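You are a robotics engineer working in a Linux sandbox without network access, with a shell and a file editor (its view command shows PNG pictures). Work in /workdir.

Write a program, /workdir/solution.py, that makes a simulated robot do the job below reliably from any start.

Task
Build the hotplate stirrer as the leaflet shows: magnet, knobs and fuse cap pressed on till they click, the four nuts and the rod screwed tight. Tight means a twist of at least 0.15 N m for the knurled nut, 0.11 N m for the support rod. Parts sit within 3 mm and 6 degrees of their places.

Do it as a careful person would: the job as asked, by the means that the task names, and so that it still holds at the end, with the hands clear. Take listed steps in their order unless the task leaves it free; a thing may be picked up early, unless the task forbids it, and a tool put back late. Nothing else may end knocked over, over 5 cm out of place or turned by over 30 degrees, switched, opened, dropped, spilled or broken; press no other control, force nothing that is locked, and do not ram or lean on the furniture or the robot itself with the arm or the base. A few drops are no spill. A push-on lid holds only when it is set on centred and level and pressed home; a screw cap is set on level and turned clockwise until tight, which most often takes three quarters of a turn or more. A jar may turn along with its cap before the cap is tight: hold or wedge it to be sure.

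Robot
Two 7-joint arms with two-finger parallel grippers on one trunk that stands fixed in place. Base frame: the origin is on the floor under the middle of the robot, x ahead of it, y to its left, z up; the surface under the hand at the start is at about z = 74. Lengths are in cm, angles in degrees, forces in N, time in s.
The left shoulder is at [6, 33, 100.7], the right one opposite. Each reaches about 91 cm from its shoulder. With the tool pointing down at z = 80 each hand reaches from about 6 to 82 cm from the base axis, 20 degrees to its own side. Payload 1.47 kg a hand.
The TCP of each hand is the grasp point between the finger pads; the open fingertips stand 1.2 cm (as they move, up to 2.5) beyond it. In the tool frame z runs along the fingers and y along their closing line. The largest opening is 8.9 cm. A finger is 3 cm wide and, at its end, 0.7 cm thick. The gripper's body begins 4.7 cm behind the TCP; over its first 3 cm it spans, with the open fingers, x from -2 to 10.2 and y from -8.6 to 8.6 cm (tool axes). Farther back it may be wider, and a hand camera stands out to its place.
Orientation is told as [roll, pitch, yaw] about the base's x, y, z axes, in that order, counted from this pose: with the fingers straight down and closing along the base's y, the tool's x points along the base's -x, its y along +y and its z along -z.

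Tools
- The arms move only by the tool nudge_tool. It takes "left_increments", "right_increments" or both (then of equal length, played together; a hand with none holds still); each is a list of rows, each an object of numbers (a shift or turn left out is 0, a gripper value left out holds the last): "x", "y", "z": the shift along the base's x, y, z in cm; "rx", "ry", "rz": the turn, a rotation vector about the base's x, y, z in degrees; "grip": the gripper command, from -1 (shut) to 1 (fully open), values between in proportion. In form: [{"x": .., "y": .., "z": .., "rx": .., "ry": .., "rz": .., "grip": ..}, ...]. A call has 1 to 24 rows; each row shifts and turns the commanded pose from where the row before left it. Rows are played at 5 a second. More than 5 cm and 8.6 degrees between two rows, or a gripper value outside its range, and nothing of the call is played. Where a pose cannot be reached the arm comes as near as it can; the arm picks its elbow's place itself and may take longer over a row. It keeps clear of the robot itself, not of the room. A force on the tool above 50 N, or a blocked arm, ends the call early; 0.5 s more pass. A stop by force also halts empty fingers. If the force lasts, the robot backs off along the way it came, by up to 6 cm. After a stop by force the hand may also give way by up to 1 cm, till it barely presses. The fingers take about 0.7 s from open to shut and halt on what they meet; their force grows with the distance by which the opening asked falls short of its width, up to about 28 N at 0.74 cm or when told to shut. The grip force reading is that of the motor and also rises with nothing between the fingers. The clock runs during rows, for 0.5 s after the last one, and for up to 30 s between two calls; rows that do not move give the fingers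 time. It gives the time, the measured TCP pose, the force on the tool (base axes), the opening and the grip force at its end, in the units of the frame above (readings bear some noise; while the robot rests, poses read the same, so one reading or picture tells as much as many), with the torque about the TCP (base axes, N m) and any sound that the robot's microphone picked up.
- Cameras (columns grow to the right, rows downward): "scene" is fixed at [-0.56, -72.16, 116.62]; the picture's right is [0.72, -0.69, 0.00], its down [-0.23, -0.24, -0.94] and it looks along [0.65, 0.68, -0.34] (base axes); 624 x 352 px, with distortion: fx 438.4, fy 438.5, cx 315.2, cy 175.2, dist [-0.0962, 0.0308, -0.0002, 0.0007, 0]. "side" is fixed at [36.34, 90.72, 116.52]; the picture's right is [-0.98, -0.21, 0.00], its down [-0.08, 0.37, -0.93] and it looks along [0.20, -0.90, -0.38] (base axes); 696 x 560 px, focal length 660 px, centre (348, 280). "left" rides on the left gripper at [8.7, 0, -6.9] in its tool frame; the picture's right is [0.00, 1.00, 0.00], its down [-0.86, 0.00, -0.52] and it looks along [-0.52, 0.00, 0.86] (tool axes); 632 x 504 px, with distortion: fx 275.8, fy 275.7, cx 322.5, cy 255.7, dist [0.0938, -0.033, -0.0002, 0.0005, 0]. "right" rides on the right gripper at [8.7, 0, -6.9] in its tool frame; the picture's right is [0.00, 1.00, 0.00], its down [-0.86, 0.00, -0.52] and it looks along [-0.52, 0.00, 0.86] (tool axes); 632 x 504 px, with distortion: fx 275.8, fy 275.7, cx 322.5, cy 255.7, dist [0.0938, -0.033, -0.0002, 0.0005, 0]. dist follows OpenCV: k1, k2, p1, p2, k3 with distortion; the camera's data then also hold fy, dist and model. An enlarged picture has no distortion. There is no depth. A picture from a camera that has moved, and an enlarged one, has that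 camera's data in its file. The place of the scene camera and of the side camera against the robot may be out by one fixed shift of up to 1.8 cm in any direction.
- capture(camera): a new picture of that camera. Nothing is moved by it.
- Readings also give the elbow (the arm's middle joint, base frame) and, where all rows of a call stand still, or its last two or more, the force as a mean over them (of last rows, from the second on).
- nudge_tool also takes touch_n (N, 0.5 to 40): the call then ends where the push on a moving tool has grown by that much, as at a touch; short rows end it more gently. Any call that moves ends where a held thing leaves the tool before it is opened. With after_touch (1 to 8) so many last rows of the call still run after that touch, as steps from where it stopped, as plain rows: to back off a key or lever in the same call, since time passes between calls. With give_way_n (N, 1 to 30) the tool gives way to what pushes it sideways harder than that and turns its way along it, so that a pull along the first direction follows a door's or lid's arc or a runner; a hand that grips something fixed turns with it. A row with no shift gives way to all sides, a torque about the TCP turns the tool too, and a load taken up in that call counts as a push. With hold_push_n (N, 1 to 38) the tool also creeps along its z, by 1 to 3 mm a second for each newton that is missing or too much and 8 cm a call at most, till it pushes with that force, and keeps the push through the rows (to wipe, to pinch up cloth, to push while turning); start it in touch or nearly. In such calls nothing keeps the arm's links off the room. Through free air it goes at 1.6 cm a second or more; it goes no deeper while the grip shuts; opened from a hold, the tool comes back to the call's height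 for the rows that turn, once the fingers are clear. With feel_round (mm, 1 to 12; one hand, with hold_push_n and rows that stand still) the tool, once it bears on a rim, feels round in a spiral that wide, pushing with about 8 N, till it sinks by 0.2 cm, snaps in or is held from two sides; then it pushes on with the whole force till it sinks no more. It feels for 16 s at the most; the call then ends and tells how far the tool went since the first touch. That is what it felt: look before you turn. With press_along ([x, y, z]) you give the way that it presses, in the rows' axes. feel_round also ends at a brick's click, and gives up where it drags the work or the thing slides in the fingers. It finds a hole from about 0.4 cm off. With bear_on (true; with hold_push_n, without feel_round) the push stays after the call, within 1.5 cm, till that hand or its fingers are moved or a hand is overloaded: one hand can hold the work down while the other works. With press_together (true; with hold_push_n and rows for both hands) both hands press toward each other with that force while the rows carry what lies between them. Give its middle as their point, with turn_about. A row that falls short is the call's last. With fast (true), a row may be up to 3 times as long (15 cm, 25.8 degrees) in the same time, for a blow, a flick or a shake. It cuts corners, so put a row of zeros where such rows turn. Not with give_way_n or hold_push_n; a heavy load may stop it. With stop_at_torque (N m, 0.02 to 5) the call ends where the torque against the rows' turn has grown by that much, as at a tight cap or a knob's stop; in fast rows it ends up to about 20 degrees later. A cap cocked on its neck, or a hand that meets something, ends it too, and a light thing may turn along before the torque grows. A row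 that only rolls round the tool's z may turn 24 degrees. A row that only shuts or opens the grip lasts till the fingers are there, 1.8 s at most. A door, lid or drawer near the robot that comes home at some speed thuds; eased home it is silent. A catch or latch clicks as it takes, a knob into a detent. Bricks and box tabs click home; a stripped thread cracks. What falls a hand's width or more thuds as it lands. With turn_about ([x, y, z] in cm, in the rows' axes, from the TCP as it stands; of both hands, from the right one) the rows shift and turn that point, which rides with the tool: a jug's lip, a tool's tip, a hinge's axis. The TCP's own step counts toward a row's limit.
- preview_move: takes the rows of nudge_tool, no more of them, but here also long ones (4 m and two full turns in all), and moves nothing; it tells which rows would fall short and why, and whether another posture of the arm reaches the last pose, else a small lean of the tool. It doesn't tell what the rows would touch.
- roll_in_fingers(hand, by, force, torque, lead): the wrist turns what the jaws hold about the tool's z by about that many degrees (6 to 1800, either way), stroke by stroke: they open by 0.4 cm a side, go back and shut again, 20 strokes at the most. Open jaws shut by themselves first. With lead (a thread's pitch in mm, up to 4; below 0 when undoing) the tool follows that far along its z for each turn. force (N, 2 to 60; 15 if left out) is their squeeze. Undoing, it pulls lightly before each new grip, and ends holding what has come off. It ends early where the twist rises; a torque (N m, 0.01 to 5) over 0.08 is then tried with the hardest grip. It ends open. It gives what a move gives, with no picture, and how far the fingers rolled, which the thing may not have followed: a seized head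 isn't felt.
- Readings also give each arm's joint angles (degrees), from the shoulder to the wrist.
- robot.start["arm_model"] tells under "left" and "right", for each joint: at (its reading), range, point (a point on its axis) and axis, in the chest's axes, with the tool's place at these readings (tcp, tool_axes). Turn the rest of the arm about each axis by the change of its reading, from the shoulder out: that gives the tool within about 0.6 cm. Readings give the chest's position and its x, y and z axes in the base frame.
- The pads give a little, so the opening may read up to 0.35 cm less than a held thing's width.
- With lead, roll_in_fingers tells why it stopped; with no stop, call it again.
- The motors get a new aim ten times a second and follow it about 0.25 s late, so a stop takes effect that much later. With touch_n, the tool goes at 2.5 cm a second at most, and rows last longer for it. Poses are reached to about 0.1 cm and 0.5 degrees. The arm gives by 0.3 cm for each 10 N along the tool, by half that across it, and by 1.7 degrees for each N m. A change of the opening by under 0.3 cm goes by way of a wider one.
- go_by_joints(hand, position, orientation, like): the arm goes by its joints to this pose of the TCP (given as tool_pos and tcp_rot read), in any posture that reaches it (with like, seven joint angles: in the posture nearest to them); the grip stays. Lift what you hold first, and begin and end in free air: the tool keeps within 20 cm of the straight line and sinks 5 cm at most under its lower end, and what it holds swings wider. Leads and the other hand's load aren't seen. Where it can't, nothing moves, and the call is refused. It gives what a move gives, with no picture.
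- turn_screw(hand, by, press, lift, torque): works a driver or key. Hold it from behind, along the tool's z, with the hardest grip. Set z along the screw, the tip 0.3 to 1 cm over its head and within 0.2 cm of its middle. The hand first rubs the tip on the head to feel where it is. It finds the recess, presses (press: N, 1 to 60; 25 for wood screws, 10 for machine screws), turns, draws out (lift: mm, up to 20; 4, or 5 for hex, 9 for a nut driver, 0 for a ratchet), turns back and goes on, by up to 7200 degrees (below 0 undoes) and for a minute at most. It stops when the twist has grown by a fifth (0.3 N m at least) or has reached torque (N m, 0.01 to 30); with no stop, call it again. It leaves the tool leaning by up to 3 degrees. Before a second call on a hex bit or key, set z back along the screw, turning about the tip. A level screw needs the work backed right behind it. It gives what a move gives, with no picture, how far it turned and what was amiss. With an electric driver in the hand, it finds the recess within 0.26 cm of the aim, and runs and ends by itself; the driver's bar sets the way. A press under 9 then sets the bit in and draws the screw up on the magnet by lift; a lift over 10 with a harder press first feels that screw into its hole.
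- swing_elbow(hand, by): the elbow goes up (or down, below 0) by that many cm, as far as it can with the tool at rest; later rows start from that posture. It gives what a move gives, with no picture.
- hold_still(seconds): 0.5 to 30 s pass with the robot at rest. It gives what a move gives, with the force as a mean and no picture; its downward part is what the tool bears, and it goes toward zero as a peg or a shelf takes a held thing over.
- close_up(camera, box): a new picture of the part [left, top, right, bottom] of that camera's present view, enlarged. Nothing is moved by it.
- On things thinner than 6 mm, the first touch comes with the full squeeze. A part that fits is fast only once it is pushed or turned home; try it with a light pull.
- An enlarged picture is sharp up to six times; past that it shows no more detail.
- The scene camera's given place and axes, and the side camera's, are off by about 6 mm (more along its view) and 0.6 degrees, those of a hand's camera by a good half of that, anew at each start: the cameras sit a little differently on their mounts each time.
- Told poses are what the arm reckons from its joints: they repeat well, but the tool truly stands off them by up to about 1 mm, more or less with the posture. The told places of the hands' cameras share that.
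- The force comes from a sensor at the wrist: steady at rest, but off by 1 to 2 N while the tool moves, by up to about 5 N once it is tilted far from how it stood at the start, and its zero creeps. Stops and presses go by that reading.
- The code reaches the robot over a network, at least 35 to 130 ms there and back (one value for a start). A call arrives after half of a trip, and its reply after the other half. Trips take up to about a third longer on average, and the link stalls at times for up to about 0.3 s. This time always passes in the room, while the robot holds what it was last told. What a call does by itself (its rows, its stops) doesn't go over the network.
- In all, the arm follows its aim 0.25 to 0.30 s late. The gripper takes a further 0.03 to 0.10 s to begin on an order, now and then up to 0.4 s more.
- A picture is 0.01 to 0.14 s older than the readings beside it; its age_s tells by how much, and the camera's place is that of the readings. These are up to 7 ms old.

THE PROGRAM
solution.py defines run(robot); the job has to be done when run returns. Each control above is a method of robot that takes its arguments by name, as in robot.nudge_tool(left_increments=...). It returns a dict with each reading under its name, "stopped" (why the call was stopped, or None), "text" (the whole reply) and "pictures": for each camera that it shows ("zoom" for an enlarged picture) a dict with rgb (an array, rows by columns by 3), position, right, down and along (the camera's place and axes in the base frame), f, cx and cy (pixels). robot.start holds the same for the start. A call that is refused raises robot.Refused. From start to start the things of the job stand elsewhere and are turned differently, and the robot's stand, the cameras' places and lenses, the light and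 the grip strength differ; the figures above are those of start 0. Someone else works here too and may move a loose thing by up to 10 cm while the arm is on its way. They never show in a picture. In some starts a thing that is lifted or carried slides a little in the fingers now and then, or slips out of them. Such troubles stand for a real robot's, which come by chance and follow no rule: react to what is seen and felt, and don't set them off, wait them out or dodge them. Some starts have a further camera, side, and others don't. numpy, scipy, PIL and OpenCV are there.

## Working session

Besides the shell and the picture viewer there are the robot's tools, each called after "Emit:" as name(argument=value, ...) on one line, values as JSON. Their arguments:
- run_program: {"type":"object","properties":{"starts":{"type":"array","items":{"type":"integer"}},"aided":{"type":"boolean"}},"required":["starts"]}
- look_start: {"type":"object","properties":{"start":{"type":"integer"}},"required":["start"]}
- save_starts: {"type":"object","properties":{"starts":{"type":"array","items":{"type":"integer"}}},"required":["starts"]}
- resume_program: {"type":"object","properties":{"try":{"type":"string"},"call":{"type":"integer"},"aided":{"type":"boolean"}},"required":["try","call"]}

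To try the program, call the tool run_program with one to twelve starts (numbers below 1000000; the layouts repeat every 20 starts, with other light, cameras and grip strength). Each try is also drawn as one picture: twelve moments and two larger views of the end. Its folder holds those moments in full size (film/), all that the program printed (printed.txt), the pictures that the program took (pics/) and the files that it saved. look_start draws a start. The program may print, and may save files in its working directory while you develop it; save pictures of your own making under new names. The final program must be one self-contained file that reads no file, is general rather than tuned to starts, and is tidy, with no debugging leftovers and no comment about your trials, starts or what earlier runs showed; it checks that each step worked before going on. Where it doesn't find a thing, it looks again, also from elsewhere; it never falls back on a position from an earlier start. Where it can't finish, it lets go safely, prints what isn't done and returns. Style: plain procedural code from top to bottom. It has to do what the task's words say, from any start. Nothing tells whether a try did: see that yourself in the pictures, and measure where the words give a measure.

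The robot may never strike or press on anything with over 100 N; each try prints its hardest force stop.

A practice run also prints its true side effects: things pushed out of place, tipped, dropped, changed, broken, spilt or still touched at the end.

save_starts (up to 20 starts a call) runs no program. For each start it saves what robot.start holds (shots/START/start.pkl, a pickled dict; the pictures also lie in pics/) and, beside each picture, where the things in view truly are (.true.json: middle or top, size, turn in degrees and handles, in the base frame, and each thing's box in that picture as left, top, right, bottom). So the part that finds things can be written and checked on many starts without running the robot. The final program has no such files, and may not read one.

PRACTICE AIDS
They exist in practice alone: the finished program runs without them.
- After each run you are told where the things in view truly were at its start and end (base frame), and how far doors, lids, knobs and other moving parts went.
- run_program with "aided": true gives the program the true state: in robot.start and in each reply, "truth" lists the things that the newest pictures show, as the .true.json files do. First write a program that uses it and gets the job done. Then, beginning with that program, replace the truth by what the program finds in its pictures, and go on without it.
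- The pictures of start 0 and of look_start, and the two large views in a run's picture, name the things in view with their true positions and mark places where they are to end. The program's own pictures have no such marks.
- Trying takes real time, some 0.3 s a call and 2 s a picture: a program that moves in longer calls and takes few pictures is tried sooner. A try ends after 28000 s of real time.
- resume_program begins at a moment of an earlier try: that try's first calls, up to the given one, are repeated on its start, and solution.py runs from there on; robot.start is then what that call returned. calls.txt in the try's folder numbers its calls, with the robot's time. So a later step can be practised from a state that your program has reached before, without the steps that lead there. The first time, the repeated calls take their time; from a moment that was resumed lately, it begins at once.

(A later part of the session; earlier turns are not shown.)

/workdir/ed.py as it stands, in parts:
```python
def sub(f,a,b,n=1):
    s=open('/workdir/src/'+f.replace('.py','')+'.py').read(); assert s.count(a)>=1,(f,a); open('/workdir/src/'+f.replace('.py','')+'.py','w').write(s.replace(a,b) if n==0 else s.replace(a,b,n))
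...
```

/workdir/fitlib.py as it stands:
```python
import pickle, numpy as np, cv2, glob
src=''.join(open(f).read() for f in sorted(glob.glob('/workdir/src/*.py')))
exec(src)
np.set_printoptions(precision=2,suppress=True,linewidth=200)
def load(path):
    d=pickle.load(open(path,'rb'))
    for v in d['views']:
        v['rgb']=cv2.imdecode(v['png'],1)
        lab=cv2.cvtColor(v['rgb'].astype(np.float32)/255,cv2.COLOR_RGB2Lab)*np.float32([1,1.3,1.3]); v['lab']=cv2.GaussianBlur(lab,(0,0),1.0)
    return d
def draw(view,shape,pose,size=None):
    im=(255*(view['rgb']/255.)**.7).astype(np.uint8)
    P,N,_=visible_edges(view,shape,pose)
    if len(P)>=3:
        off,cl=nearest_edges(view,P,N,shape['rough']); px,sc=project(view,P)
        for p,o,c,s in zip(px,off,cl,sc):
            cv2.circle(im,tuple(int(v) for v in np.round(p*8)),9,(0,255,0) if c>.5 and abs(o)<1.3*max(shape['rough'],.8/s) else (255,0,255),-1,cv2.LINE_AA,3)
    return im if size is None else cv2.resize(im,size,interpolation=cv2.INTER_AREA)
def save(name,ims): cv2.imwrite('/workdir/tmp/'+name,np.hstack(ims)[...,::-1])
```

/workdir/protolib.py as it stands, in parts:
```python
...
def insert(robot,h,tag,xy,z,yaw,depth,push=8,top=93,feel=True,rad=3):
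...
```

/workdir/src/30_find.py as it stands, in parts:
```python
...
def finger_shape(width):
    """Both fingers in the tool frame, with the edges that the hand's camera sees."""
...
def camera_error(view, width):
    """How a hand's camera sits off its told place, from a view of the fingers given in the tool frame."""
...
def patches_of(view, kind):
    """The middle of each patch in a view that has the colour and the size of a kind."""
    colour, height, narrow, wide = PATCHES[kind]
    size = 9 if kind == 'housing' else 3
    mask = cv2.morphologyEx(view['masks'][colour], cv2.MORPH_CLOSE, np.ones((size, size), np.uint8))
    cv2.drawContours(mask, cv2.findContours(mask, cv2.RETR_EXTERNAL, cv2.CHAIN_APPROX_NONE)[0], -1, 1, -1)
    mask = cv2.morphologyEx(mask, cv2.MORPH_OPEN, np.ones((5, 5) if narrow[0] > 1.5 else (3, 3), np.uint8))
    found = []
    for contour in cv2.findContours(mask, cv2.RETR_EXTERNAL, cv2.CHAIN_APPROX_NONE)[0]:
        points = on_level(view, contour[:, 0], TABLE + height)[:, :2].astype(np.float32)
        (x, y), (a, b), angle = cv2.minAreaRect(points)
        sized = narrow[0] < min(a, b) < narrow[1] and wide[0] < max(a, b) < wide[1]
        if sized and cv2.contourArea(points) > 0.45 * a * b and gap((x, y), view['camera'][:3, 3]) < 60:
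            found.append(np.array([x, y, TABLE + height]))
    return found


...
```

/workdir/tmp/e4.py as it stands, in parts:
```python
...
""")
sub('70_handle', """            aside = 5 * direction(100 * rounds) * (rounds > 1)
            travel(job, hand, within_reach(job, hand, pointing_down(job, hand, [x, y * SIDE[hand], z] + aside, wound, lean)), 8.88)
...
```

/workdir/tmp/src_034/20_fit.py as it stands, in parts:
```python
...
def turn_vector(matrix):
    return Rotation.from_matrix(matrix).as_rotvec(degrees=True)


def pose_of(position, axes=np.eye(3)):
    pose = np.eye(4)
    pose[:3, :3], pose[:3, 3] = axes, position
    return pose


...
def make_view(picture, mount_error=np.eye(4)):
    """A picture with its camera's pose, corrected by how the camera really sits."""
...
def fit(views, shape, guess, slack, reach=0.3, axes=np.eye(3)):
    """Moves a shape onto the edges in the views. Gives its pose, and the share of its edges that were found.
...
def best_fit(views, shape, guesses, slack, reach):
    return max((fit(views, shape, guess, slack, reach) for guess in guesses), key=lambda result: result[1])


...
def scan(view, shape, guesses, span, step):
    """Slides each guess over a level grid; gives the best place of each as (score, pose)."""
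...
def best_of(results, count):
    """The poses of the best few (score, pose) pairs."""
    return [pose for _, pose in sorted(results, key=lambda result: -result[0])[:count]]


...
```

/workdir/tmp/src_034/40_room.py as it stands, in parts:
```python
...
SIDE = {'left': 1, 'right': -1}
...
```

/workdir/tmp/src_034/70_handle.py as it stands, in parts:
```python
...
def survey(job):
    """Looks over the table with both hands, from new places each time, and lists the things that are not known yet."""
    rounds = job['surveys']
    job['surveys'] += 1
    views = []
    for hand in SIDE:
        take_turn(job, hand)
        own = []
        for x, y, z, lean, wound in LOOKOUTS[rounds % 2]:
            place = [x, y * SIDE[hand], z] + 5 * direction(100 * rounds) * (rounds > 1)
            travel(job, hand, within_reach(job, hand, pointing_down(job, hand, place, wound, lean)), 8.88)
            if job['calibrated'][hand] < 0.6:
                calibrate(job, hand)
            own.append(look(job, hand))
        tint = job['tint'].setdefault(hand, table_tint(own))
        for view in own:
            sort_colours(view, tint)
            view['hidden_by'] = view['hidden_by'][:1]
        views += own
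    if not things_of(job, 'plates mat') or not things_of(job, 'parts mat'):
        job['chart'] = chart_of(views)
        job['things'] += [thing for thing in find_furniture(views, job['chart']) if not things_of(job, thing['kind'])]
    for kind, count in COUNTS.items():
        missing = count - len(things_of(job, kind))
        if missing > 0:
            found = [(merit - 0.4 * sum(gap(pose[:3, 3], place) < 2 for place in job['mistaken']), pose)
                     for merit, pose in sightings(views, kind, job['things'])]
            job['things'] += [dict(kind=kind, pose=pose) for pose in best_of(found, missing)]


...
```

View /workdir/tmp/v.png

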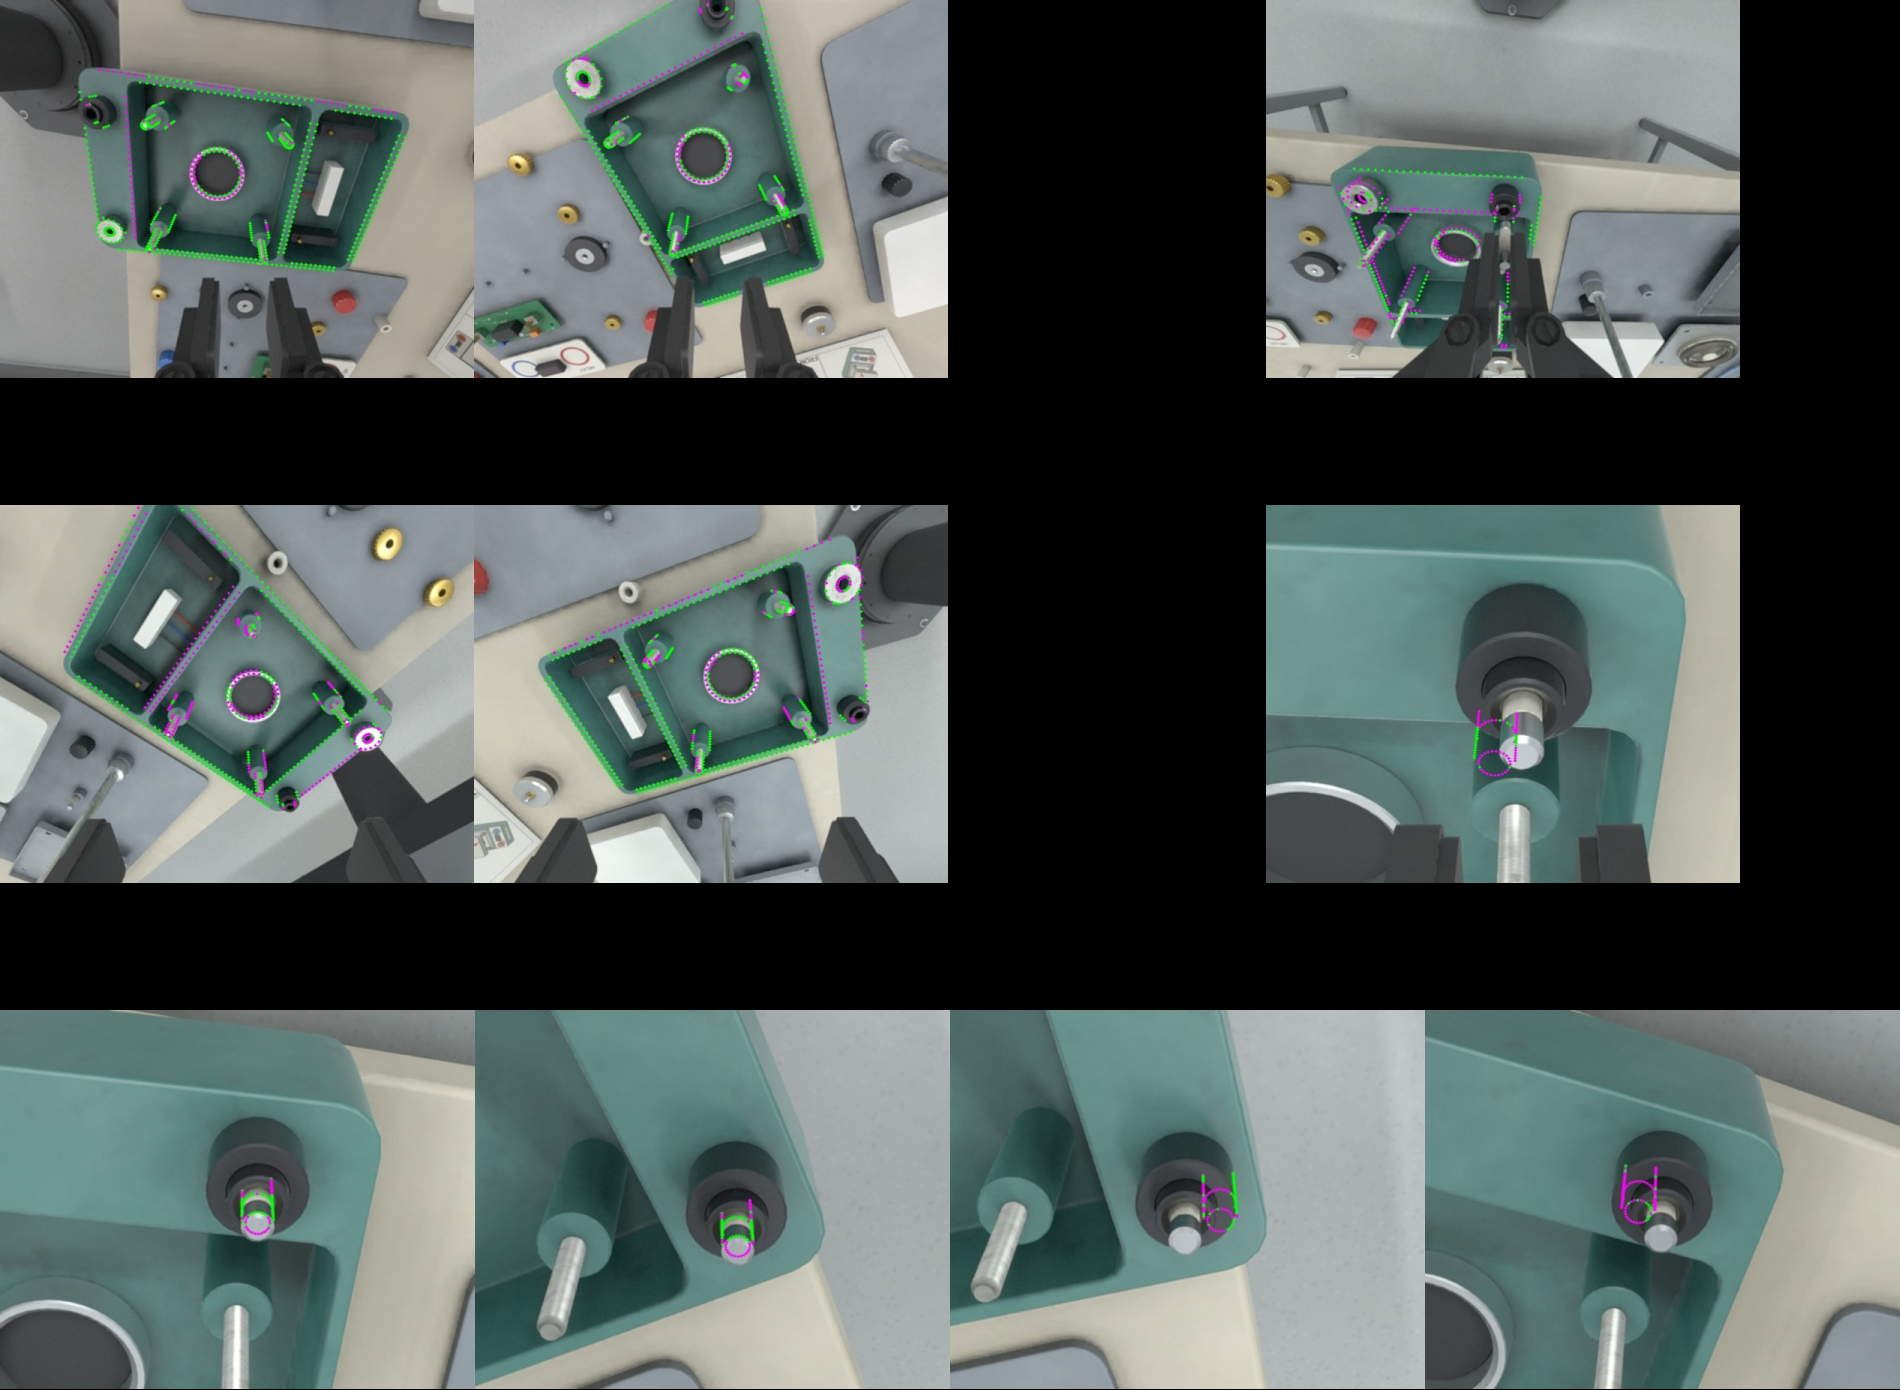

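```bash
cd /workdir; cat > tmp/t_cal.py <<'E'
import sys; sys.path.insert(0,'/workdir')
from fitlib import *
import json,os,re
for run in sorted(glob.glob('runs/034_*')+glob.glob('runs/031_*')+glob.glob('runs/029_*')):
    js=sorted(glob.glob(run+'/job_*.pkl'))
    job=pickle.load(open(js[-1],'rb'))
    out=[]
    zs=[float(m.group(1)) for m in re.finditer(r'inspect #\d+ housing \[\s*\S+\s+\S+\s+(\S+)\s*\]',open(run+'/trace.txt').read())]
    ss=[float(m.group(1)) for m in re.finditer(r'inspect #\d+ housing .*support (\S+)',open(run+'/trace.txt').read())]
    print(run[5:],{h:round(float(c),2) for h,c in job['calibrated'].items()},[np.round(job['camera_error'][h][:3,3],2) for h in SIDE],list(zip(np.round(np.array(zs)-78.66,2).tolist(),ss))[:5])
E
python3 tmp/t_cal.py; ls runs/034_start1053/pics | head -30
```

```text
029_start1000 {'left': 0.99, 'right': 0.99} [array([ 0.3 , -0.03, -0.5 ]), array([ 0.3 , -0.21, -0.1 ])] [(-0.02, 0.81), (-0.01, 0.83), (-0.01, 0.84), (-0.03, 0.81), (-0.01, 0.84)]
029_start1002 {'left': 0.96, 'right': 0.99} [array([ 0.01,  0.17, -0.03]), array([-0.11, -0.43,  0.7 ])] [(-0.01, 0.82), (0.01, 0.84), (-0.01, 0.87)]
029_start1003 {'left': 1.0, 'right': 1.0} [array([-0.17, -0.18,  0.05]), array([-0.07,  0.04, -0.39])] [(-0.04, 0.83), (0.0, 0.85), (-0.05, 0.73)]
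029_start1004 {'left': 0.99, 'right': 1.0} [array([-0.25, -0.01, -0.11]), array([ 0.22, -0.52, -0.64])] [(-0.02, 0.83), (0.01, 0.85), (-0.07, 0.79)]
029_start1007 {'left': 0.95, 'right': 0.92} [array([ 0.26,  0.11, -0.16]), array([-0.19, -0.02, -0.16])] [(-0.08, 0.76), (-0.01, 0.84), (-0.02, 0.87)]
029_start1008 {'left': 0.95, 'right': 0.95} [array([-0.32,  0.18, -0.63]), array([ 0.08, -0.05,  0.12])] [(-0.07, 0.7), (-0.02, 0.84), (-0.02, 0.81), (0.05, 0.86)]
029_start1009 {'left': 0.98, 'right': 0.99} [array([0.47, 0.41, 0.19]), array([-0.12, -0.15, -0.25])] [(0.16, 0.64), (0.05, 0.82), (-0.15, 0.64)]
029_start1010 {'left': 0.99, 'right': 1.0} [array([ 0.06,  0.21, -0.54]), array([ 0.13,  0.07, -0.73])] [(0.03, 0.84), (0.0, 0.84), (-0.09, 0.74)]
029_start1012 {'left': 0.99, 'right': 1.0} [array([ 0.22,  0.25, -0.07]), array([-0.24, -0.34, -0.3 ])] [(-0.08, 0.7), (0.01, 0.87), (-0.01, 0.83)]
029_start1013 {'left': 0.98, 'right': 1.0} [array([0.61, 0.09, 0.68]), array([-0.23,  0.22,  0.36])] [(-0.06, 0.77), (-0.06, 0.81), (-0.06, 0.82)]
029_start1017 {'left': 0.99, 'right': 1.0} [array([-0.19,  0.08, -0.74]), array([0.24, 0.28, 0.13])] [(-0.06, 0.8), (-0.05, 0.84), (-0.08, 0.74)]
029_start1019 {'left': 0.98, 'right': 0.89} [array([-0.01, -0.37,  0.07]), array([-0.  ,  0.17, -0.53])] [(-0.01, 0.81), (0.0, 0.79), (-0.01, 0.84)]
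031_start1020 {'left': 0.98, 'right': 0.99} [array([ 0.07, -0.15, -0.59]), array([-0.39,  0.04, -0.24])] [(-0.07, 0.78), (0.01, 0.85), (-0.02, 0.76)]
031_start1021 {'left': 0.96, 'right': 0.99} [array([-0.16,  0.02, -0.46]), array([-0.39,  0.01, -0.45])] [(0.03, 0.82), (0.03, 0.86), (-0.18, 0.51)]
031_start1023 {'left': 1.0, 'right': 0.99} [array([-0.21,  0.41,  0.56]), array([ 0.05,  0.12, -0.38])] [(0.03, 0.85), (0.01, 0.85), (-0.12, 0.58)]
031_start1025 {'left': 0.98, 'right': 1.0} [array([-0.24,  0.08,  0.31]), array([-0.21, -0.08, -0.17])] [(0.06, 0.71), (0.0, 0.83), (-0.07, 0.79)]
031_start1026 {'left': 0.97, 'right': 1.0} [array([-0.08,  0.35,  0.41]), array([-0.43,  0.02, -0.58])] [(-0.03, 0.79), (0.01, 0.83), (-0.2, 0.63)]
031_start1028 {'left': 0.97, 'right': 0.97} [array([ 0.02,  0.07, -0.35]), array([ 0.16,  0.07, -0.79])] [(-0.02, 0.61), (0.0, 0.79), (-0.27, 0.57)]
031_start1031 {'left': 0.99, 'right': 0.97} [array([ 0.12,  0.3 , -0.46]), array([0.15, 0.12, 0.07])] [(-0.06, 0.63), (-0.05, 0.74), (0.01, 0.83)]
031_start1033 {'left': 0.96, 'right': 0.97} [array([-0.02,  0.1 ,  0.41]), array([ 0.13, -0.04,  0.23])] [(-0.19, 0.59), (-0.05, 0.82), (0.02, 0.76)]
031_start1034 {'left': 0.98, 'right': 0.99} [array([0.04, 0.1 , 1.06]), array([-0.1 , -0.07,  0.34])] [(-0.02, 0.8), (0.01, 0.84), (-0.01, 0.84)]
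031_start1035 {'left': 0.95, 'right': 0.98} [array([ 0.13,  0.04, -0.16]), array([ 0.02,  0.29, -0.56])] [(-0.16, 0.66), (-0.1, 0.82), (-0.04, 0.8)]
031_start1036 {'left': 0.97, 'right': 0.95} [array([ 0.31,  0.18, -0.03]), array([-0.54, -0.04,  0.24])] [(0.03, 0.47), (0.05, 0.53), (-0.29, 0.4), (0.03, 0.8)]
031_start1038 {'left': 0.94, 'right': 0.99} [array([ 0.38,  0.06, -0.14]), array([ 0.24, -0.28, -0.12])] [(-0.07, 0.73), (-0.01, 0.86), (-0.01, 0.83)]
034_start1042 {'left': 0.98, 'right': 0.9} [array([ 0.12, -0.04,  0.08]), array([0.27, 0.27, 0.17])] [(-0.23, 0.59), (-0.08, 0.83), (0.03, 0.87)]
034_start1044 {'left': 1.0, 'right': 1.0} [array([ 0.04,  0.19, -0.14]), array([-0.45, -0.01,  0.46])] [(-0.27, 0.68), (-0.21, 0.81), (-0.03, 0.85)]
034_start1047 {'left': 0.96, 'right': 0.99} [array([ 0.27, -0.11,  0.05]), array([-0.08, -0.09,  0.1 ])] [(-0.09, 0.75), (-0.07, 0.83), (-0.01, 0.78)]
034_start1048 {'left': 0.99, 'right': 0.98} [array([ 0.19,  0.09, -0.09]), array([ 0.04, -0.2 ,  0.23])] [(-0.03, 0.7), (-0.02, 0.82), (0.0, 0.82), (0.04, 0.77)]
034_start1049 {'left': 0.8, 'right': 0.97} [array([ 0.11, -0.31,  1.12]), array([0.14, 0.46, 0.46])] [(-0.05, 0.55), (0.01, 0.74), (0.01, 0.74)]
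034_start1051 {'left': 0.98, 'right': 0.96} [array([0.11, 0.07, 0.17]), array([-0.14, -0.1 ,  0.16])] [(-0.11, 0.58), (-0.05, 0.82), (-0.01, 0.84), (0.05, 0.85), (0.02, 0.85)]
034_start1053 {'left': 0.0, 'right': 0.0} [array([0., 0., 0.]), array([0., 0., 0.])] [(-0.21, 0.57), (-0.08, 0.82), (0.4, 0.64)]
034_start1055 {'left': 0.95, 'right': 0.99} [array([-0.01, -0.04, -0.16]), array([0.02, 0.06, 0.11])] [(-0.08, 0.66), (0.02, 0.83), (0.02, 0.84)]
034_start1056 {'left': 0.96, 'right': 0.99} [array([-0.2 , -0.15, -0.12]), array([ 0.21, -0.1 ,  0.3 ])] [(-0.01, 0.84), (-0.1, 0.77), (-0.03, 0.85)]
034_start1057 {'left': 0.99, 'right': 0.99} [array([ 0.23,  0.07, -0.85]), array([ 0.14, -0.12, -0.1 ])] [(0.06, 0.84), (0.01, 0.85), (-0.09, 0.7)]
034_start1058 {'left': 0.95, 'right': 0.92} [array([-0.02,  0.12, -0.53]), array([-0.15, -0.28, -0.  ])] [(0.01, 0.83), (0.0, 0.81), (-0.12, 0.78)]
034_start1059 {'left': 0.98, 'right': 0.99} [array([ 0.4 , -0.15,  0.08]), array([-0.34, -0.42, -0.03])] [(-0.04, 0.62), (0.05, 0.82), (0.02, 0.84)]
000_left.json
000_left.png
000_right.json
000_right.png
000_scene.json
000_scene.png
000_side.json
000_side.png
006_zoom.json
006_zoom.png
007_zoom.json
007_zoom.png
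010_zoom.json
010_zoom.png
012_zoom.json
012_zoom.png
016_zoom.json
016_zoom.png
017_zoom.json
017_zoom.png
020_zoom.json
020_zoom.png
022_zoom.json
022_zoom.png
025_zoom.json
025_zoom.png
027_zoom.json
027_zoom.png
031_zoom.json
031_zoom.png
```

```bash
cd /workdir; grep -o "calibrated.*" runs/034_start1053/trace.txt | head -1; cat > tmp/t_cal2.py <<'E'
import sys; sys.path.insert(0,'/workdir')
from fitlib import *
import json,os,re
def pic(run,n):
    d=json.load(open(f'{run}/pics/{n:03d}_zoom.json')); d['rgb']=cv2.imread(f'{run}/pics/{n:03d}_zoom.png')[...,::-1].copy(); return d
ims=[]
for run,n,hand in [('runs/034_start1053',6,'left'),('runs/034_start1053',16,'right')]:
    job=pickle.load(open(sorted(glob.glob(run+'/job_*.pkl'))[0],'rb'))
    v=dict(make_view(pic(run,n)),camera=job['camera'][hand]); print(v['rgb'].shape,v['f'])
    shape=dict(finger_shape(8.88),blocks=[])
    guesses = scan(v, shape, [pose_of([0, 0, z]) for z in np.arange(-1.2, 1.25, 0.1)], 1.3, 0.06)
    for g in best_of(guesses,6):
        p,s=fit([v],shape,g,[0.4, 0.4, 0.4, 0.3, 0.3, 0.3], 0.08); print(g[:3,3],p[:3,3],turn_vector(p[:3,:3]),s)
    seen, support = best_fit([v], shape, best_of(guesses, 4), [0.4, 0.4, 0.4, 0.3, 0.3, 0.3], 0.08)
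    e,s=camera_error(v,8.88); print(e[:3,3],turn_vector(e[:3,:3]),s)
    ims.append(draw(v,shape,seen))
save('v.png',ims)
E
python3 tmp/t_cal2.py
```

```text
calibrated {'left': np.float32(0.70563686), 'right': np.float32(0.99043864)} cpu 27.0
(504, 632, 3) 475.0
[ 0.08 -0.22 -1.2 ] [ 0.09 -0.21 -1.28] [ 0.35 -0.19 -0.31] 0.8490764
[ 0.08 -0.22 -1.1 ] [ 0.09 -0.2  -1.11] [ 0.12 -0.19 -0.12] 0.7017347
[ 0.08 -0.16 -1.  ] [ 0.09 -0.18 -0.97] [-0.11 -0.14  0.12] 0.68920195
[ 0.08 -0.16 -0.9 ] [ 0.09 -0.19 -0.95] [-0.04 -0.16  0.06] 0.69703174
[ 0.08 -0.16 -0.8 ] [ 0.09 -0.17 -0.83] [-0.19 -0.09  0.23] 0.62634486
[ 0.08 -0.16 -0.7 ] [ 0.09 -0.19 -0.74] [ 0.   -0.1  -0.01] 0.6317965
[ 0.23 -0.45  0.87] [0.18 0.14 0.45] 0.8490764
(504, 632, 3) 475.0
[-0.1   0.44 -0.5 ] [-0.09  0.45 -0.46] [ 0.11 -0.05  0.06] 0.9902246
[-0.1   0.44 -0.4 ] [-0.09  0.45 -0.46] [ 0.11 -0.05  0.06] 0.9902145
[-0.04  0.44 -0.6 ] [-0.09  0.45 -0.46] [ 0.12 -0.05  0.06] 0.9902246
[-0.1   0.44 -0.7 ] [-0.09  0.45 -0.46] [ 0.12 -0.05  0.06] 0.99024886
[-0.1   0.44 -0.8 ] [-0.09  0.45 -0.87] [ 0.07 -0.04  0.04] 0.59566534
[-0.04  0.44 -0.9 ] [-0.09  0.45 -0.88] [ 0.06 -0.04  0.04] 0.59785783
[-0.47 -0.2   0.07] [0.05 0.13 0.  ] 0.99024886
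```

View /workdir/tmp/v.png

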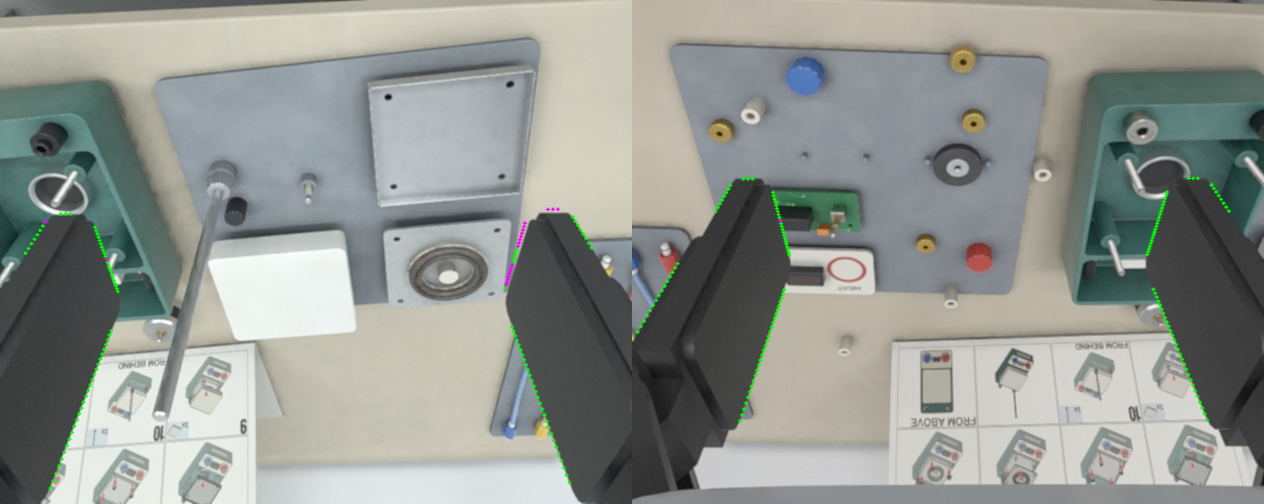

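```bash
cd /workdir; cat ed.py; grep -n "is_at(" src/*.py | cut -c1-170; python3 - <<'E'
import sys; sys.path.insert(0,'/workdir')
from ed import *
sub('30_find',"for z in np.arange(-1.2, 1.25, 0.1)], 1.3, 0.06)","for z in np.arange(-2.6, 2.0, 0.1)], 1.7, 0.06)")
sub('30_find',"best_of(guesses, 4), [0.4, 0.4, 0.4, 0.3, 0.3, 0.3], 0.08)","best_of(guesses, 8), [0.4, 0.4, 0.4, 0.3, 0.3, 0.3], 0.08)")
sub('70_handle' if False else '50_move',"if job['calibrated'][hand] < 0.6:","if job['calibrated'][hand] < 0.92:")
sub('30_find',"size = 9 if kind == 'housing' else 3","size = {'housing': 9, 'board': 15}.get(kind, 3)")
E
cat > tmp/t_cal3.py <<'E'
import sys; sys.path.insert(0,'/workdir')
from fitlib import *
import json,os,re,time
def pic(run,n):
    d=json.load(open(f'{run}/pics/{n:03d}_zoom.json')); d['rgb']=cv2.imread(f'{run}/pics/{n:03d}_zoom.png')[...,::-1].copy(); return d
for run in sorted(glob.glob('runs/034_*')):
    job=pickle.load(open(sorted(glob.glob(run+'/job_*.pkl'))[0],'rb'))
    ns=[int(f[:3]) for f in sorted(os.listdir(run+'/pics')) if f.endswith('zoom.json')][:12]
    out=[]
    for n in ns:
        d=pic(run,n)
        if abs(d['cy']-82)>25 or not 440<d['f']<520: continue
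        hand='left' if d['position'][1]>0 else 'right'
        v=dict(make_view(d),camera=job['camera'][hand]); t=time.time()
        e,s=camera_error(v,8.88); out.append(f'{hand} {e[:3,3]} {turn_vector(e[:3,:3])} {s:.2f} {time.time()-t:.1f}s')
    print(run[9:],out)
E
python3 tmp/t_cal3.py; python3 tmp/t_board.py | grep -v "^   "
```

```text
def sub(f,a,b,n=1):
    s=open('/workdir/src/'+f.replace('.py','')+'.py').read(); assert s.count(a)>=1,(f,a); open('/workdir/src/'+f.replace('.py','')+'.py','w').write(s.replace(a,b) if n==0 else s.replace(a,b,n))
def cut(f,start,end,new):
    s=open('/workdir/src/'+f.replace('.py','')+'.py').read(); i=s.index(start); j=s.index(end,i) if end else len(s); open('/workdir/src/'+f.replace('.py','')+'.py','w').write(s[:i]+new+s[j:])
src/90_job.py:40:def is_at(kind, pose, seat, above=0.25, aside=0.5):
src/90_job.py:124:    return (support > 0.5 and is_at(kind, pose, seat)) or (inspect(job, thing) and is_at(kind, thing['pose'], seat))
src/90_job.py:132:    started = is_at(kind, thing['pose'], home, seat[2, 3] - home[2, 3] + 0.25)
start1042 ['left [ 0.12 -0.01  0.07] [-0.03 -0.04 -0.02] 0.98 1.3s', 'right [0.28 0.19 0.14] [ 0.06  0.02 -0.04] 0.90 1.4s']
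start1044 ['left [ 0.05  0.2  -0.15] [-0.07  0.2   0.31] 1.00 1.4s', 'right [-0.5  -0.1   0.48] [ 0.13 -0.11  0.08] 1.00 1.3s']
start1047 ['left [ 0.27 -0.11  0.02] [0.03 0.01 0.04] 0.96 1.4s', 'right [-0.09 -0.07  0.13] [ 0.04 -0.12 -0.27] 0.99 1.3s']
start1048 ['left [ 0.24  0.08 -0.11] [0.04 0.   0.1 ] 0.99 1.3s', 'right [ 0.03 -0.15  0.21] [-0.07  0.13  0.09] 0.98 1.4s']
start1049 ['left [ 0.13 -0.3   1.16] [0.07 0.12 0.16] 0.99 1.3s', 'right [0.21 0.46 0.41] [-0.11  0.    0.18] 0.97 1.4s']
start1051 ['left [0.1  0.08 0.17] [-0.04 -0.15 -0.37] 0.98 1.3s', 'right [-0.08 -0.12  0.11] [-0.04  0.07 -0.06] 0.96 1.3s']
start1053 ['left [ 0.2  -0.48  0.92] [ 0.25 -0.    0.1 ] 0.99 1.4s', 'right [-0.47 -0.2   0.07] [0.05 0.13 0.  ] 0.99 1.3s']
start1055 ['left [ 0.   -0.04 -0.18] [-0.12  0.14  0.17] 0.95 1.3s', 'right [0.04 0.03 0.06] [-0.06 -0.05  0.06] 0.99 1.4s']
start1056 ['left [-0.18 -0.13 -0.12] [ 0.06 -0.06  0.04] 0.96 1.5s', 'right [ 0.2  -0.05  0.31] [-0.05 -0.   -0.2 ] 0.99 1.5s']
start1057 ['left [ 0.23  0.07 -0.87] [ 0.11 -0.05 -0.16] 0.99 1.4s', 'right [ 0.12 -0.05 -0.1 ] [ 0.02  0.11 -0.07] 0.99 1.4s']
start1058 ['left [-0.01  0.13 -0.53] [ 0.    0.14 -0.02] 0.95 1.4s', 'right [-0.19 -0.28 -0.04] [ 0.   -0.18 -0.29] 0.92 1.4s']
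start1059 ['left [ 0.43 -0.12  0.08] [0.05 0.17 0.14] 0.98 1.4s', 'right [-0.38 -0.44 -0.07] [ 0.02 -0.02 -0.06] 0.99 1.4s']
dict_keys(['read', 'things', 'hand', 'held', 'trying', 'clicked', 'housing_astray', 'setbacks', 'surveys', 'drags', 'failed', 'mistaken', 'tint', 'shoulder', 'lens', 'camera', 'camera_error', 'certainty', 'calibrated', 'chart'])
{'left': array([0.99, 1.  , 0.91], dtype=float32), 'right': array([1.06, 1.  , 0.86], dtype=float32)}
20 475.0 (504, 632, 3) [ 30.81 219.13] 9.906884507176489 []
21 290.2 (504, 632, 3) [146.49 339.06] 6.052434083764163 []
24 290.2 (504, 632, 3) [116.34 240.39] 7.572071139957424 []
26 290.2 (504, 632, 3) [ 39.06 149.93] 9.37516766475061 []
47 290.2 (504, 632, 3) [347.04 310.9 ] 6.8773083403000035 []
52 290.2 (504, 632, 3) [ 48.22 340.02] 6.357618775484322 []
54 290.2 (504, 632, 3) [547.44 393.98] 6.978200476622533 []
136 370.3 (504, 632, 3) [ 45.34 481.08] 8.8158998337638 []
187 290.2 (504, 632, 3) [165.75 356.83] 5.736177197116445 []
189 290.2 (504, 632, 3) [146.27 270.75] 7.09808546848246 []
191 290.2 (504, 632, 3) [ 92.27 188.67] 8.187847202221683 []
204 290.2 (504, 632, 3) [376.66 286.46] 7.310779113851586 []
209 290.2 (504, 632, 3) [ 94.8  347.95] 6.295188155015228 []
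211 290.2 (504, 632, 3) [524.08 378.28] 7.033545486578739 []
224 290.2 (504, 632, 3) [108.02 312.22] 6.438102800437909 []
226 290.2 (504, 632, 3) [ 73.12 207.01] 8.068592535629056 []
242 290.2 (504, 632, 3) [331.51 335.95] 6.474491695058616 []
246 290.2 (504, 632, 3) [ 11.32 337.19] 6.3986892651076515 []
248 290.2 (504, 632, 3) [568.74 394.64] 6.921299423191337 []Traceback (most recent call last):
  File "<stdin>", line 5, in <module>
  File "/workdir/ed.py", line 2, in sub
    s=open('/workdir/src/'+f.replace('.py','')+'.py').read(); assert s.count(a)>=1,(f,a); open('/workdir/src/'+f.replace('.py','')+'.py','w').write(s.replace(a,b) if n==0 else s.replace(a,b,n))
                                                                     ^^^^^^^^^^^^^
AssertionError: ('50_move', "if job['calibrated'][hand] < 0.6:")
```

```bash
cd /workdir; python3 tmp/t_rodtw.py '034' | cut -c1-200 | tail -30; sed -n 1,40p tmp/t_twist.py; cat src/85_screw.py
```

```text
034_start1042 ['28', '28'] |z[ 0.87  0.   -0.5 ] 0.03+0.09 0.04+0.11
034_start1044 ['28', '28'] |z[ 0.87  0.   -0.5 ] 0.04+0.05 0.04+0.08 0.06+0.07
034_start1048 ['28', '28'] |z[ 0.85  0.15 -0.5 ] 0.02+0.12 0.03+0.16
034_start1049 ['28', '28'] |z[ 0.85  0.15 -0.5 ] 0.11+0.10 0.10+0.07
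034_start1051 ['28', '28'] |z[ 0.85  0.15 -0.5 ] 0.03+0.15 0.00+0.14
034_start1055 ['23', '23'] |z[ 0.85  0.15 -0.5 ] 0.11+0.04 0.10+0.14
034_start1056 ['23', '24'] |z[ 0.85  0.15 -0.5 ] 0.02+0.04 0.05+0.03 0.05+0.04 0.06+0.03 0.04+0.07 0.06+0.01
034_start1057 ['28', '29'] |z[ 0.47 -0.81 -0.34] 0.12+0.03 0.15+0.05
034_start1058 ['28', '27'] |z[ 0.85  0.15 -0.5 ] 0.07+0.07 0.05+0.08
034_start1059 ['20', '20'] |z[ 0.85  0.15 -0.5 ] 0.02+0.05 0.03+0.05 0.02+0.09 0.03+0.05 0.03+0.08 0.04+0.07
import sys,glob,re
for f in sorted(glob.glob('/workdir/runs/%s*/trace.txt'%sys.argv[1])):
    L=open(f).read().split('\n'); out=[]; nuts=[]; mode=None
    for i,l in enumerate(L):
        if '] tighten_rod' in l: mode='rod'; out.append('|')
        elif '] tighten_nut' in l: mode='nut'; nuts.append('|'); y0=None
        elif '] let_go' in l or '] build_in' in l: mode=None
        T=re.findall(r'T\[([^]]*)\]',l)
        if mode=='rod' and len(T)==2 and 'nudge 20' in l:
            T2=re.findall(r'T\[([^]]*)\]',L[i+1]); z=lambda T:[float(t.split(',')[2]) for t in T]
            out.append('%.2f'%(sum(z(T))-sum(z(T2))))
        if mode=='nut' and T:
            yaw=float(re.search(r'\] \[([^]]*)\] F',l).group(1).split(',')[2]); tz=float(T[0].split(',')[2])
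            if 'nudge 24' in l: nuts.append('%s%.0fdeg T%.2f'%('' if 'stopped' in l else 'NOSTOP ',(y0-yaw)%360,tz-t0))
            y0,t0=yaw,tz
    print(f[14:26],' '.join(nuts),'   rod',' '.join(out))


# ---------------------------------------------------------------- screwing

# For what is screwed: the z in the housing at which its thread begins, the pitch, and the twist that counts as tight.
THREADS = {'nut': (8.95, 0.1, 0.15), 'rod': (6.6, 0.125, 0.11)}
LAST_TURN = 30


def free_windings(job, hand, point, width, things):
    """The two ends of the widest sweep that a hand pointing down at a point has room for, in clockwise order."""
    runs, points = [[]], hand_points(width)
    for wound in range(15, 340, 9):
        if arm_room(job, hand, pointing_down(job, hand, point, wound), points, things).min() > 0:
            runs[-1].append(wound)
        else:
            runs.append([])
    sweep = max(runs, key=len)
    if len(sweep) < 7:
        raise RuntimeError('there is no room to turn the hand')
    return (sweep[-1], sweep[0])[::SIDE[hand]]


def roll_by(job, hand, angle, sink=0.0, **options):
    """Turns a hand that points down clockwise by an angle, while it sinks. Tells whether it was stopped."""
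    count = max(1, int(np.ceil(abs(angle) / 24)))
    return play(job, hand, [dict(rz=-angle / count, z=-sink / count)] * count, **options)


def shut_on(job, hand, kind):
    play(job, hand, [grip_row(0)])
    if abs(width_of(job, hand) - GRIPS[kind][0][4]) > 0.3:
        raise RuntimeError(f'the fingers missed the {kind}')


def loosen(job, hand, kind):
    play(job, hand, [grip_row(GRIPS[kind][0][4] + LOOSE)])


def screw_down(job, seat):
    """Turns the held thing down its thread, stroke by stroke, till it is stiff. The fingers end loose round it."""
    hand, held = job['hand'], job['held']
    kind, foot, tool = held['thing']['kind'], held['thing']['pose'][:3, 3], tool_of(job, hand)
    pitch, depth, top = THREADS[kind][1], max(0, foot[2] - seat[2, 3]), np.r_[foot[:2], tool[2, 3]]
    start, end = free_windings(job, hand, top - [0, 0, depth - 0.1], held['width'] + LOOSE, all_but(job, held['thing']))
    if kind == 'rod':
        # The rod must not be let go before its thread has caught.
        angles = np.arange(0, max(9, SIDE[hand] * (wound_now(job, hand) - end)), 8)
        poses = [pose_of(foot, turn([0, 0, -angle])) @ shifted(tool, -foot - [0, 0, pitch * angle / 360]) for angle in angles]
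        play(job, hand, rows_along(poses), stop_at_torque=0.06)
    elif not min(start, end) - 10 < wound_now(job, hand) < max(start, end) + 10:
        # Something stands between the hand's camera and its sweep, so the hand goes round overhead.
        let_go(job)
        travel(job, hand, pointing_down(job, hand, top + [0, 0, 3], start))
        settle(job, hand, pointing_down(job, hand, top + [0, 0, 3], start))
        if move_to(job, hand, pointing_down(job, hand, top, start), 0.35, touch_n=4):
            raise RuntimeError('the fingers met something at the nut')
    job['held'], turned, stiff = None, 0, 0
    while True:
        loosen(job, hand, kind)
        if SIDE[hand] * (wound_now(job, hand) - end) < LAST_TURN + 20:
            roll_by(job, hand, SIDE[hand] * (wound_now(job, hand) - start))
        wound = wound_now(job, hand)
        goal = pointing_down(job, hand, top - [0, 0, min(depth, pitch * turned / 360)], wound)
        if off_by(tool_of(job, hand), goal) > 0.25:
            move_to(job, hand, goal)
        if stiff == (2 if pitch * turned / 360 > 0.75 * depth - 0.1 else 4) or turned > 3200:
            return
        shut_on(job, hand, kind)
        sweep = SIDE[hand] * (wound - end)
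        stopped = roll_by(job, hand, sweep, pitch * sweep / 360, stop_at_torque=0.06)
        stroke = SIDE[hand] * (wound - wound_now(job, hand))
        stiff = stiff + 1 if stopped and stroke < 10 else int(stopped)
        turned += max(20, stroke)


def tighten_nut(job):
    """Twists the nut with the hardest grip till the wrist feels more than the twist that counts as tight."""
    hand = job['hand']
    tool, beyond = tool_of(job, hand), 0.055
    for _ in range(10):
        shut_on(job, hand, 'nut')
        stopped = play(job, hand, [dict(rz=-2.0)] * 20, stop_at_torque=THREADS['nut'][2] + beyond)
        play(job, hand, [dict(rz=-1.5)] * 5)
        loaded = twist_felt(job)
        loosen(job, hand, 'nut')
        # A nut that is down on the plate goes on bearing a twist; a jolt can stop the hand at one that is not.
        twist = abs(loaded - twist_felt(job))
        if twist > (0.08 if stopped else THREADS['nut'][2] + 0.025):
            return
        beyond *= 0.7 if twist > 0.08 else 1
        move_to(job, hand, tool)
    raise RuntimeError('the nut does not get tight')


def helping_pose(job, hand, rod):
    """The pose with which a hand best leans in to take the rod by its middle."""
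    points, best = hand_points(3.0), (np.inf, None)
    things = all_but(job, rod) + [dict(kind='hand', pose=tool_of(job, OTHER[hand]))]
    for way, lean, height in product(range(0, 360, 10), (50, 60, 70), (8.5, 10, 11.5)):
        place = carry(rod['pose'], [0, 0, height])
        tools = [pose_of(place, turn([0, 0, way - angle]) @ turn([0, -lean, 0]) @ DOWN) for angle in (0, LAST_TURN)]
        tools += [tools[0] @ pose_of([0, 0, -back]) for back in (5, 12)]
        spare, wound = np.array([(spare_reach(job, hand, tool), winding(job, hand, tool)) for tool in tools]).T
        aside = abs(wrapped(way - LAST_TURN / 2 + 30 * SIDE[hand] - heading(place - job['shoulder'][hand])))
        failures = sum(other == hand and off_by(tools[0], pose) < 5 for other, pose in job['failed'])
        cost = aside / 30 + abs(lean - 60) / 40 + 0.3 * max(0, 6 - spare.min()) + 2 * failures
        if cost < best[0] and spare.min() > 1.5 and np.abs(wound - 180).max() < 160 and np.ptp(wound) < 90:
            room = min(arm_room(job, hand, tool, points, things).min() for tool in tools)
            best = min(best, (cost + 2 * (2 - room) if room > 0.3 else np.inf, tools[0]), key=first)
    if best[1] is None:
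        raise RuntimeError('there is no room for a second hand at the rod')
    return best[1]


def twist_felt(job):
    """The twist about the vertical that both wrists feel together."""
    return sum(job['read'][hand + '_torque'][2] for hand in SIDE)


def tighten_rod(job, rod):
    """One hand slips on the smooth rod before it is tight, so the other takes it lower down and both twist it."""
    upper, lower = job['hand'], OTHER[job['hand']]
    roll_by(job, upper, SIDE[upper] * (wound_now(job, upper) - 180) - LAST_TURN / 2)
    move_to(job, upper, pointing_down(job, upper, carry(rod['pose'], [0, 0, 20.6]), wound_now(job, upper)))
    tool = helping_pose(job, lower, rod)
    job['trying'] = (lower, tool)
    try:
        travel(job, lower, tool @ pose_of([0, 0, -12]), 3.0)
        move_to(job, lower, tool @ pose_of([0, 0, -5]))
        if move_to(job, lower, tool, 0.5, touch_n=5) or off_by(tool_of(job, lower), tool) > 1:
            raise RuntimeError('the second hand did not get to the rod')
        twists = []
        while len(twists) < 2 or (len(twists) < 6 and max(twists) < THREADS['rod'][2] + 0.015):
            for hand in SIDE:
                shut_on(job, hand, 'rod')
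            play_both(job, {hand: [dict(rz=-LAST_TURN / 20)] * 20 for hand in SIDE})
            loaded = twist_felt(job)
            play_both(job, {hand: [grip_row(2.5)] for hand in SIDE})
            twists.append(loaded - twist_felt(job))
            play_both(job, {hand: [dict(rz=LAST_TURN / 4)] * 4 for hand in SIDE})
        # The fingers creep once the hands rest, so the twist that is read is about half of that during the stroke.
        if max(*twists, 2 * np.mean(twists)) < THREADS['rod'][2]:
            raise RuntimeError('the rod does not get tight')
    finally:
        loosen(job, lower, 'rod')
        move_to(job, lower, within_reach(job, lower, tool_of(job, lower) @ pose_of([0, 0, -12])))
        park(job, lower)
```

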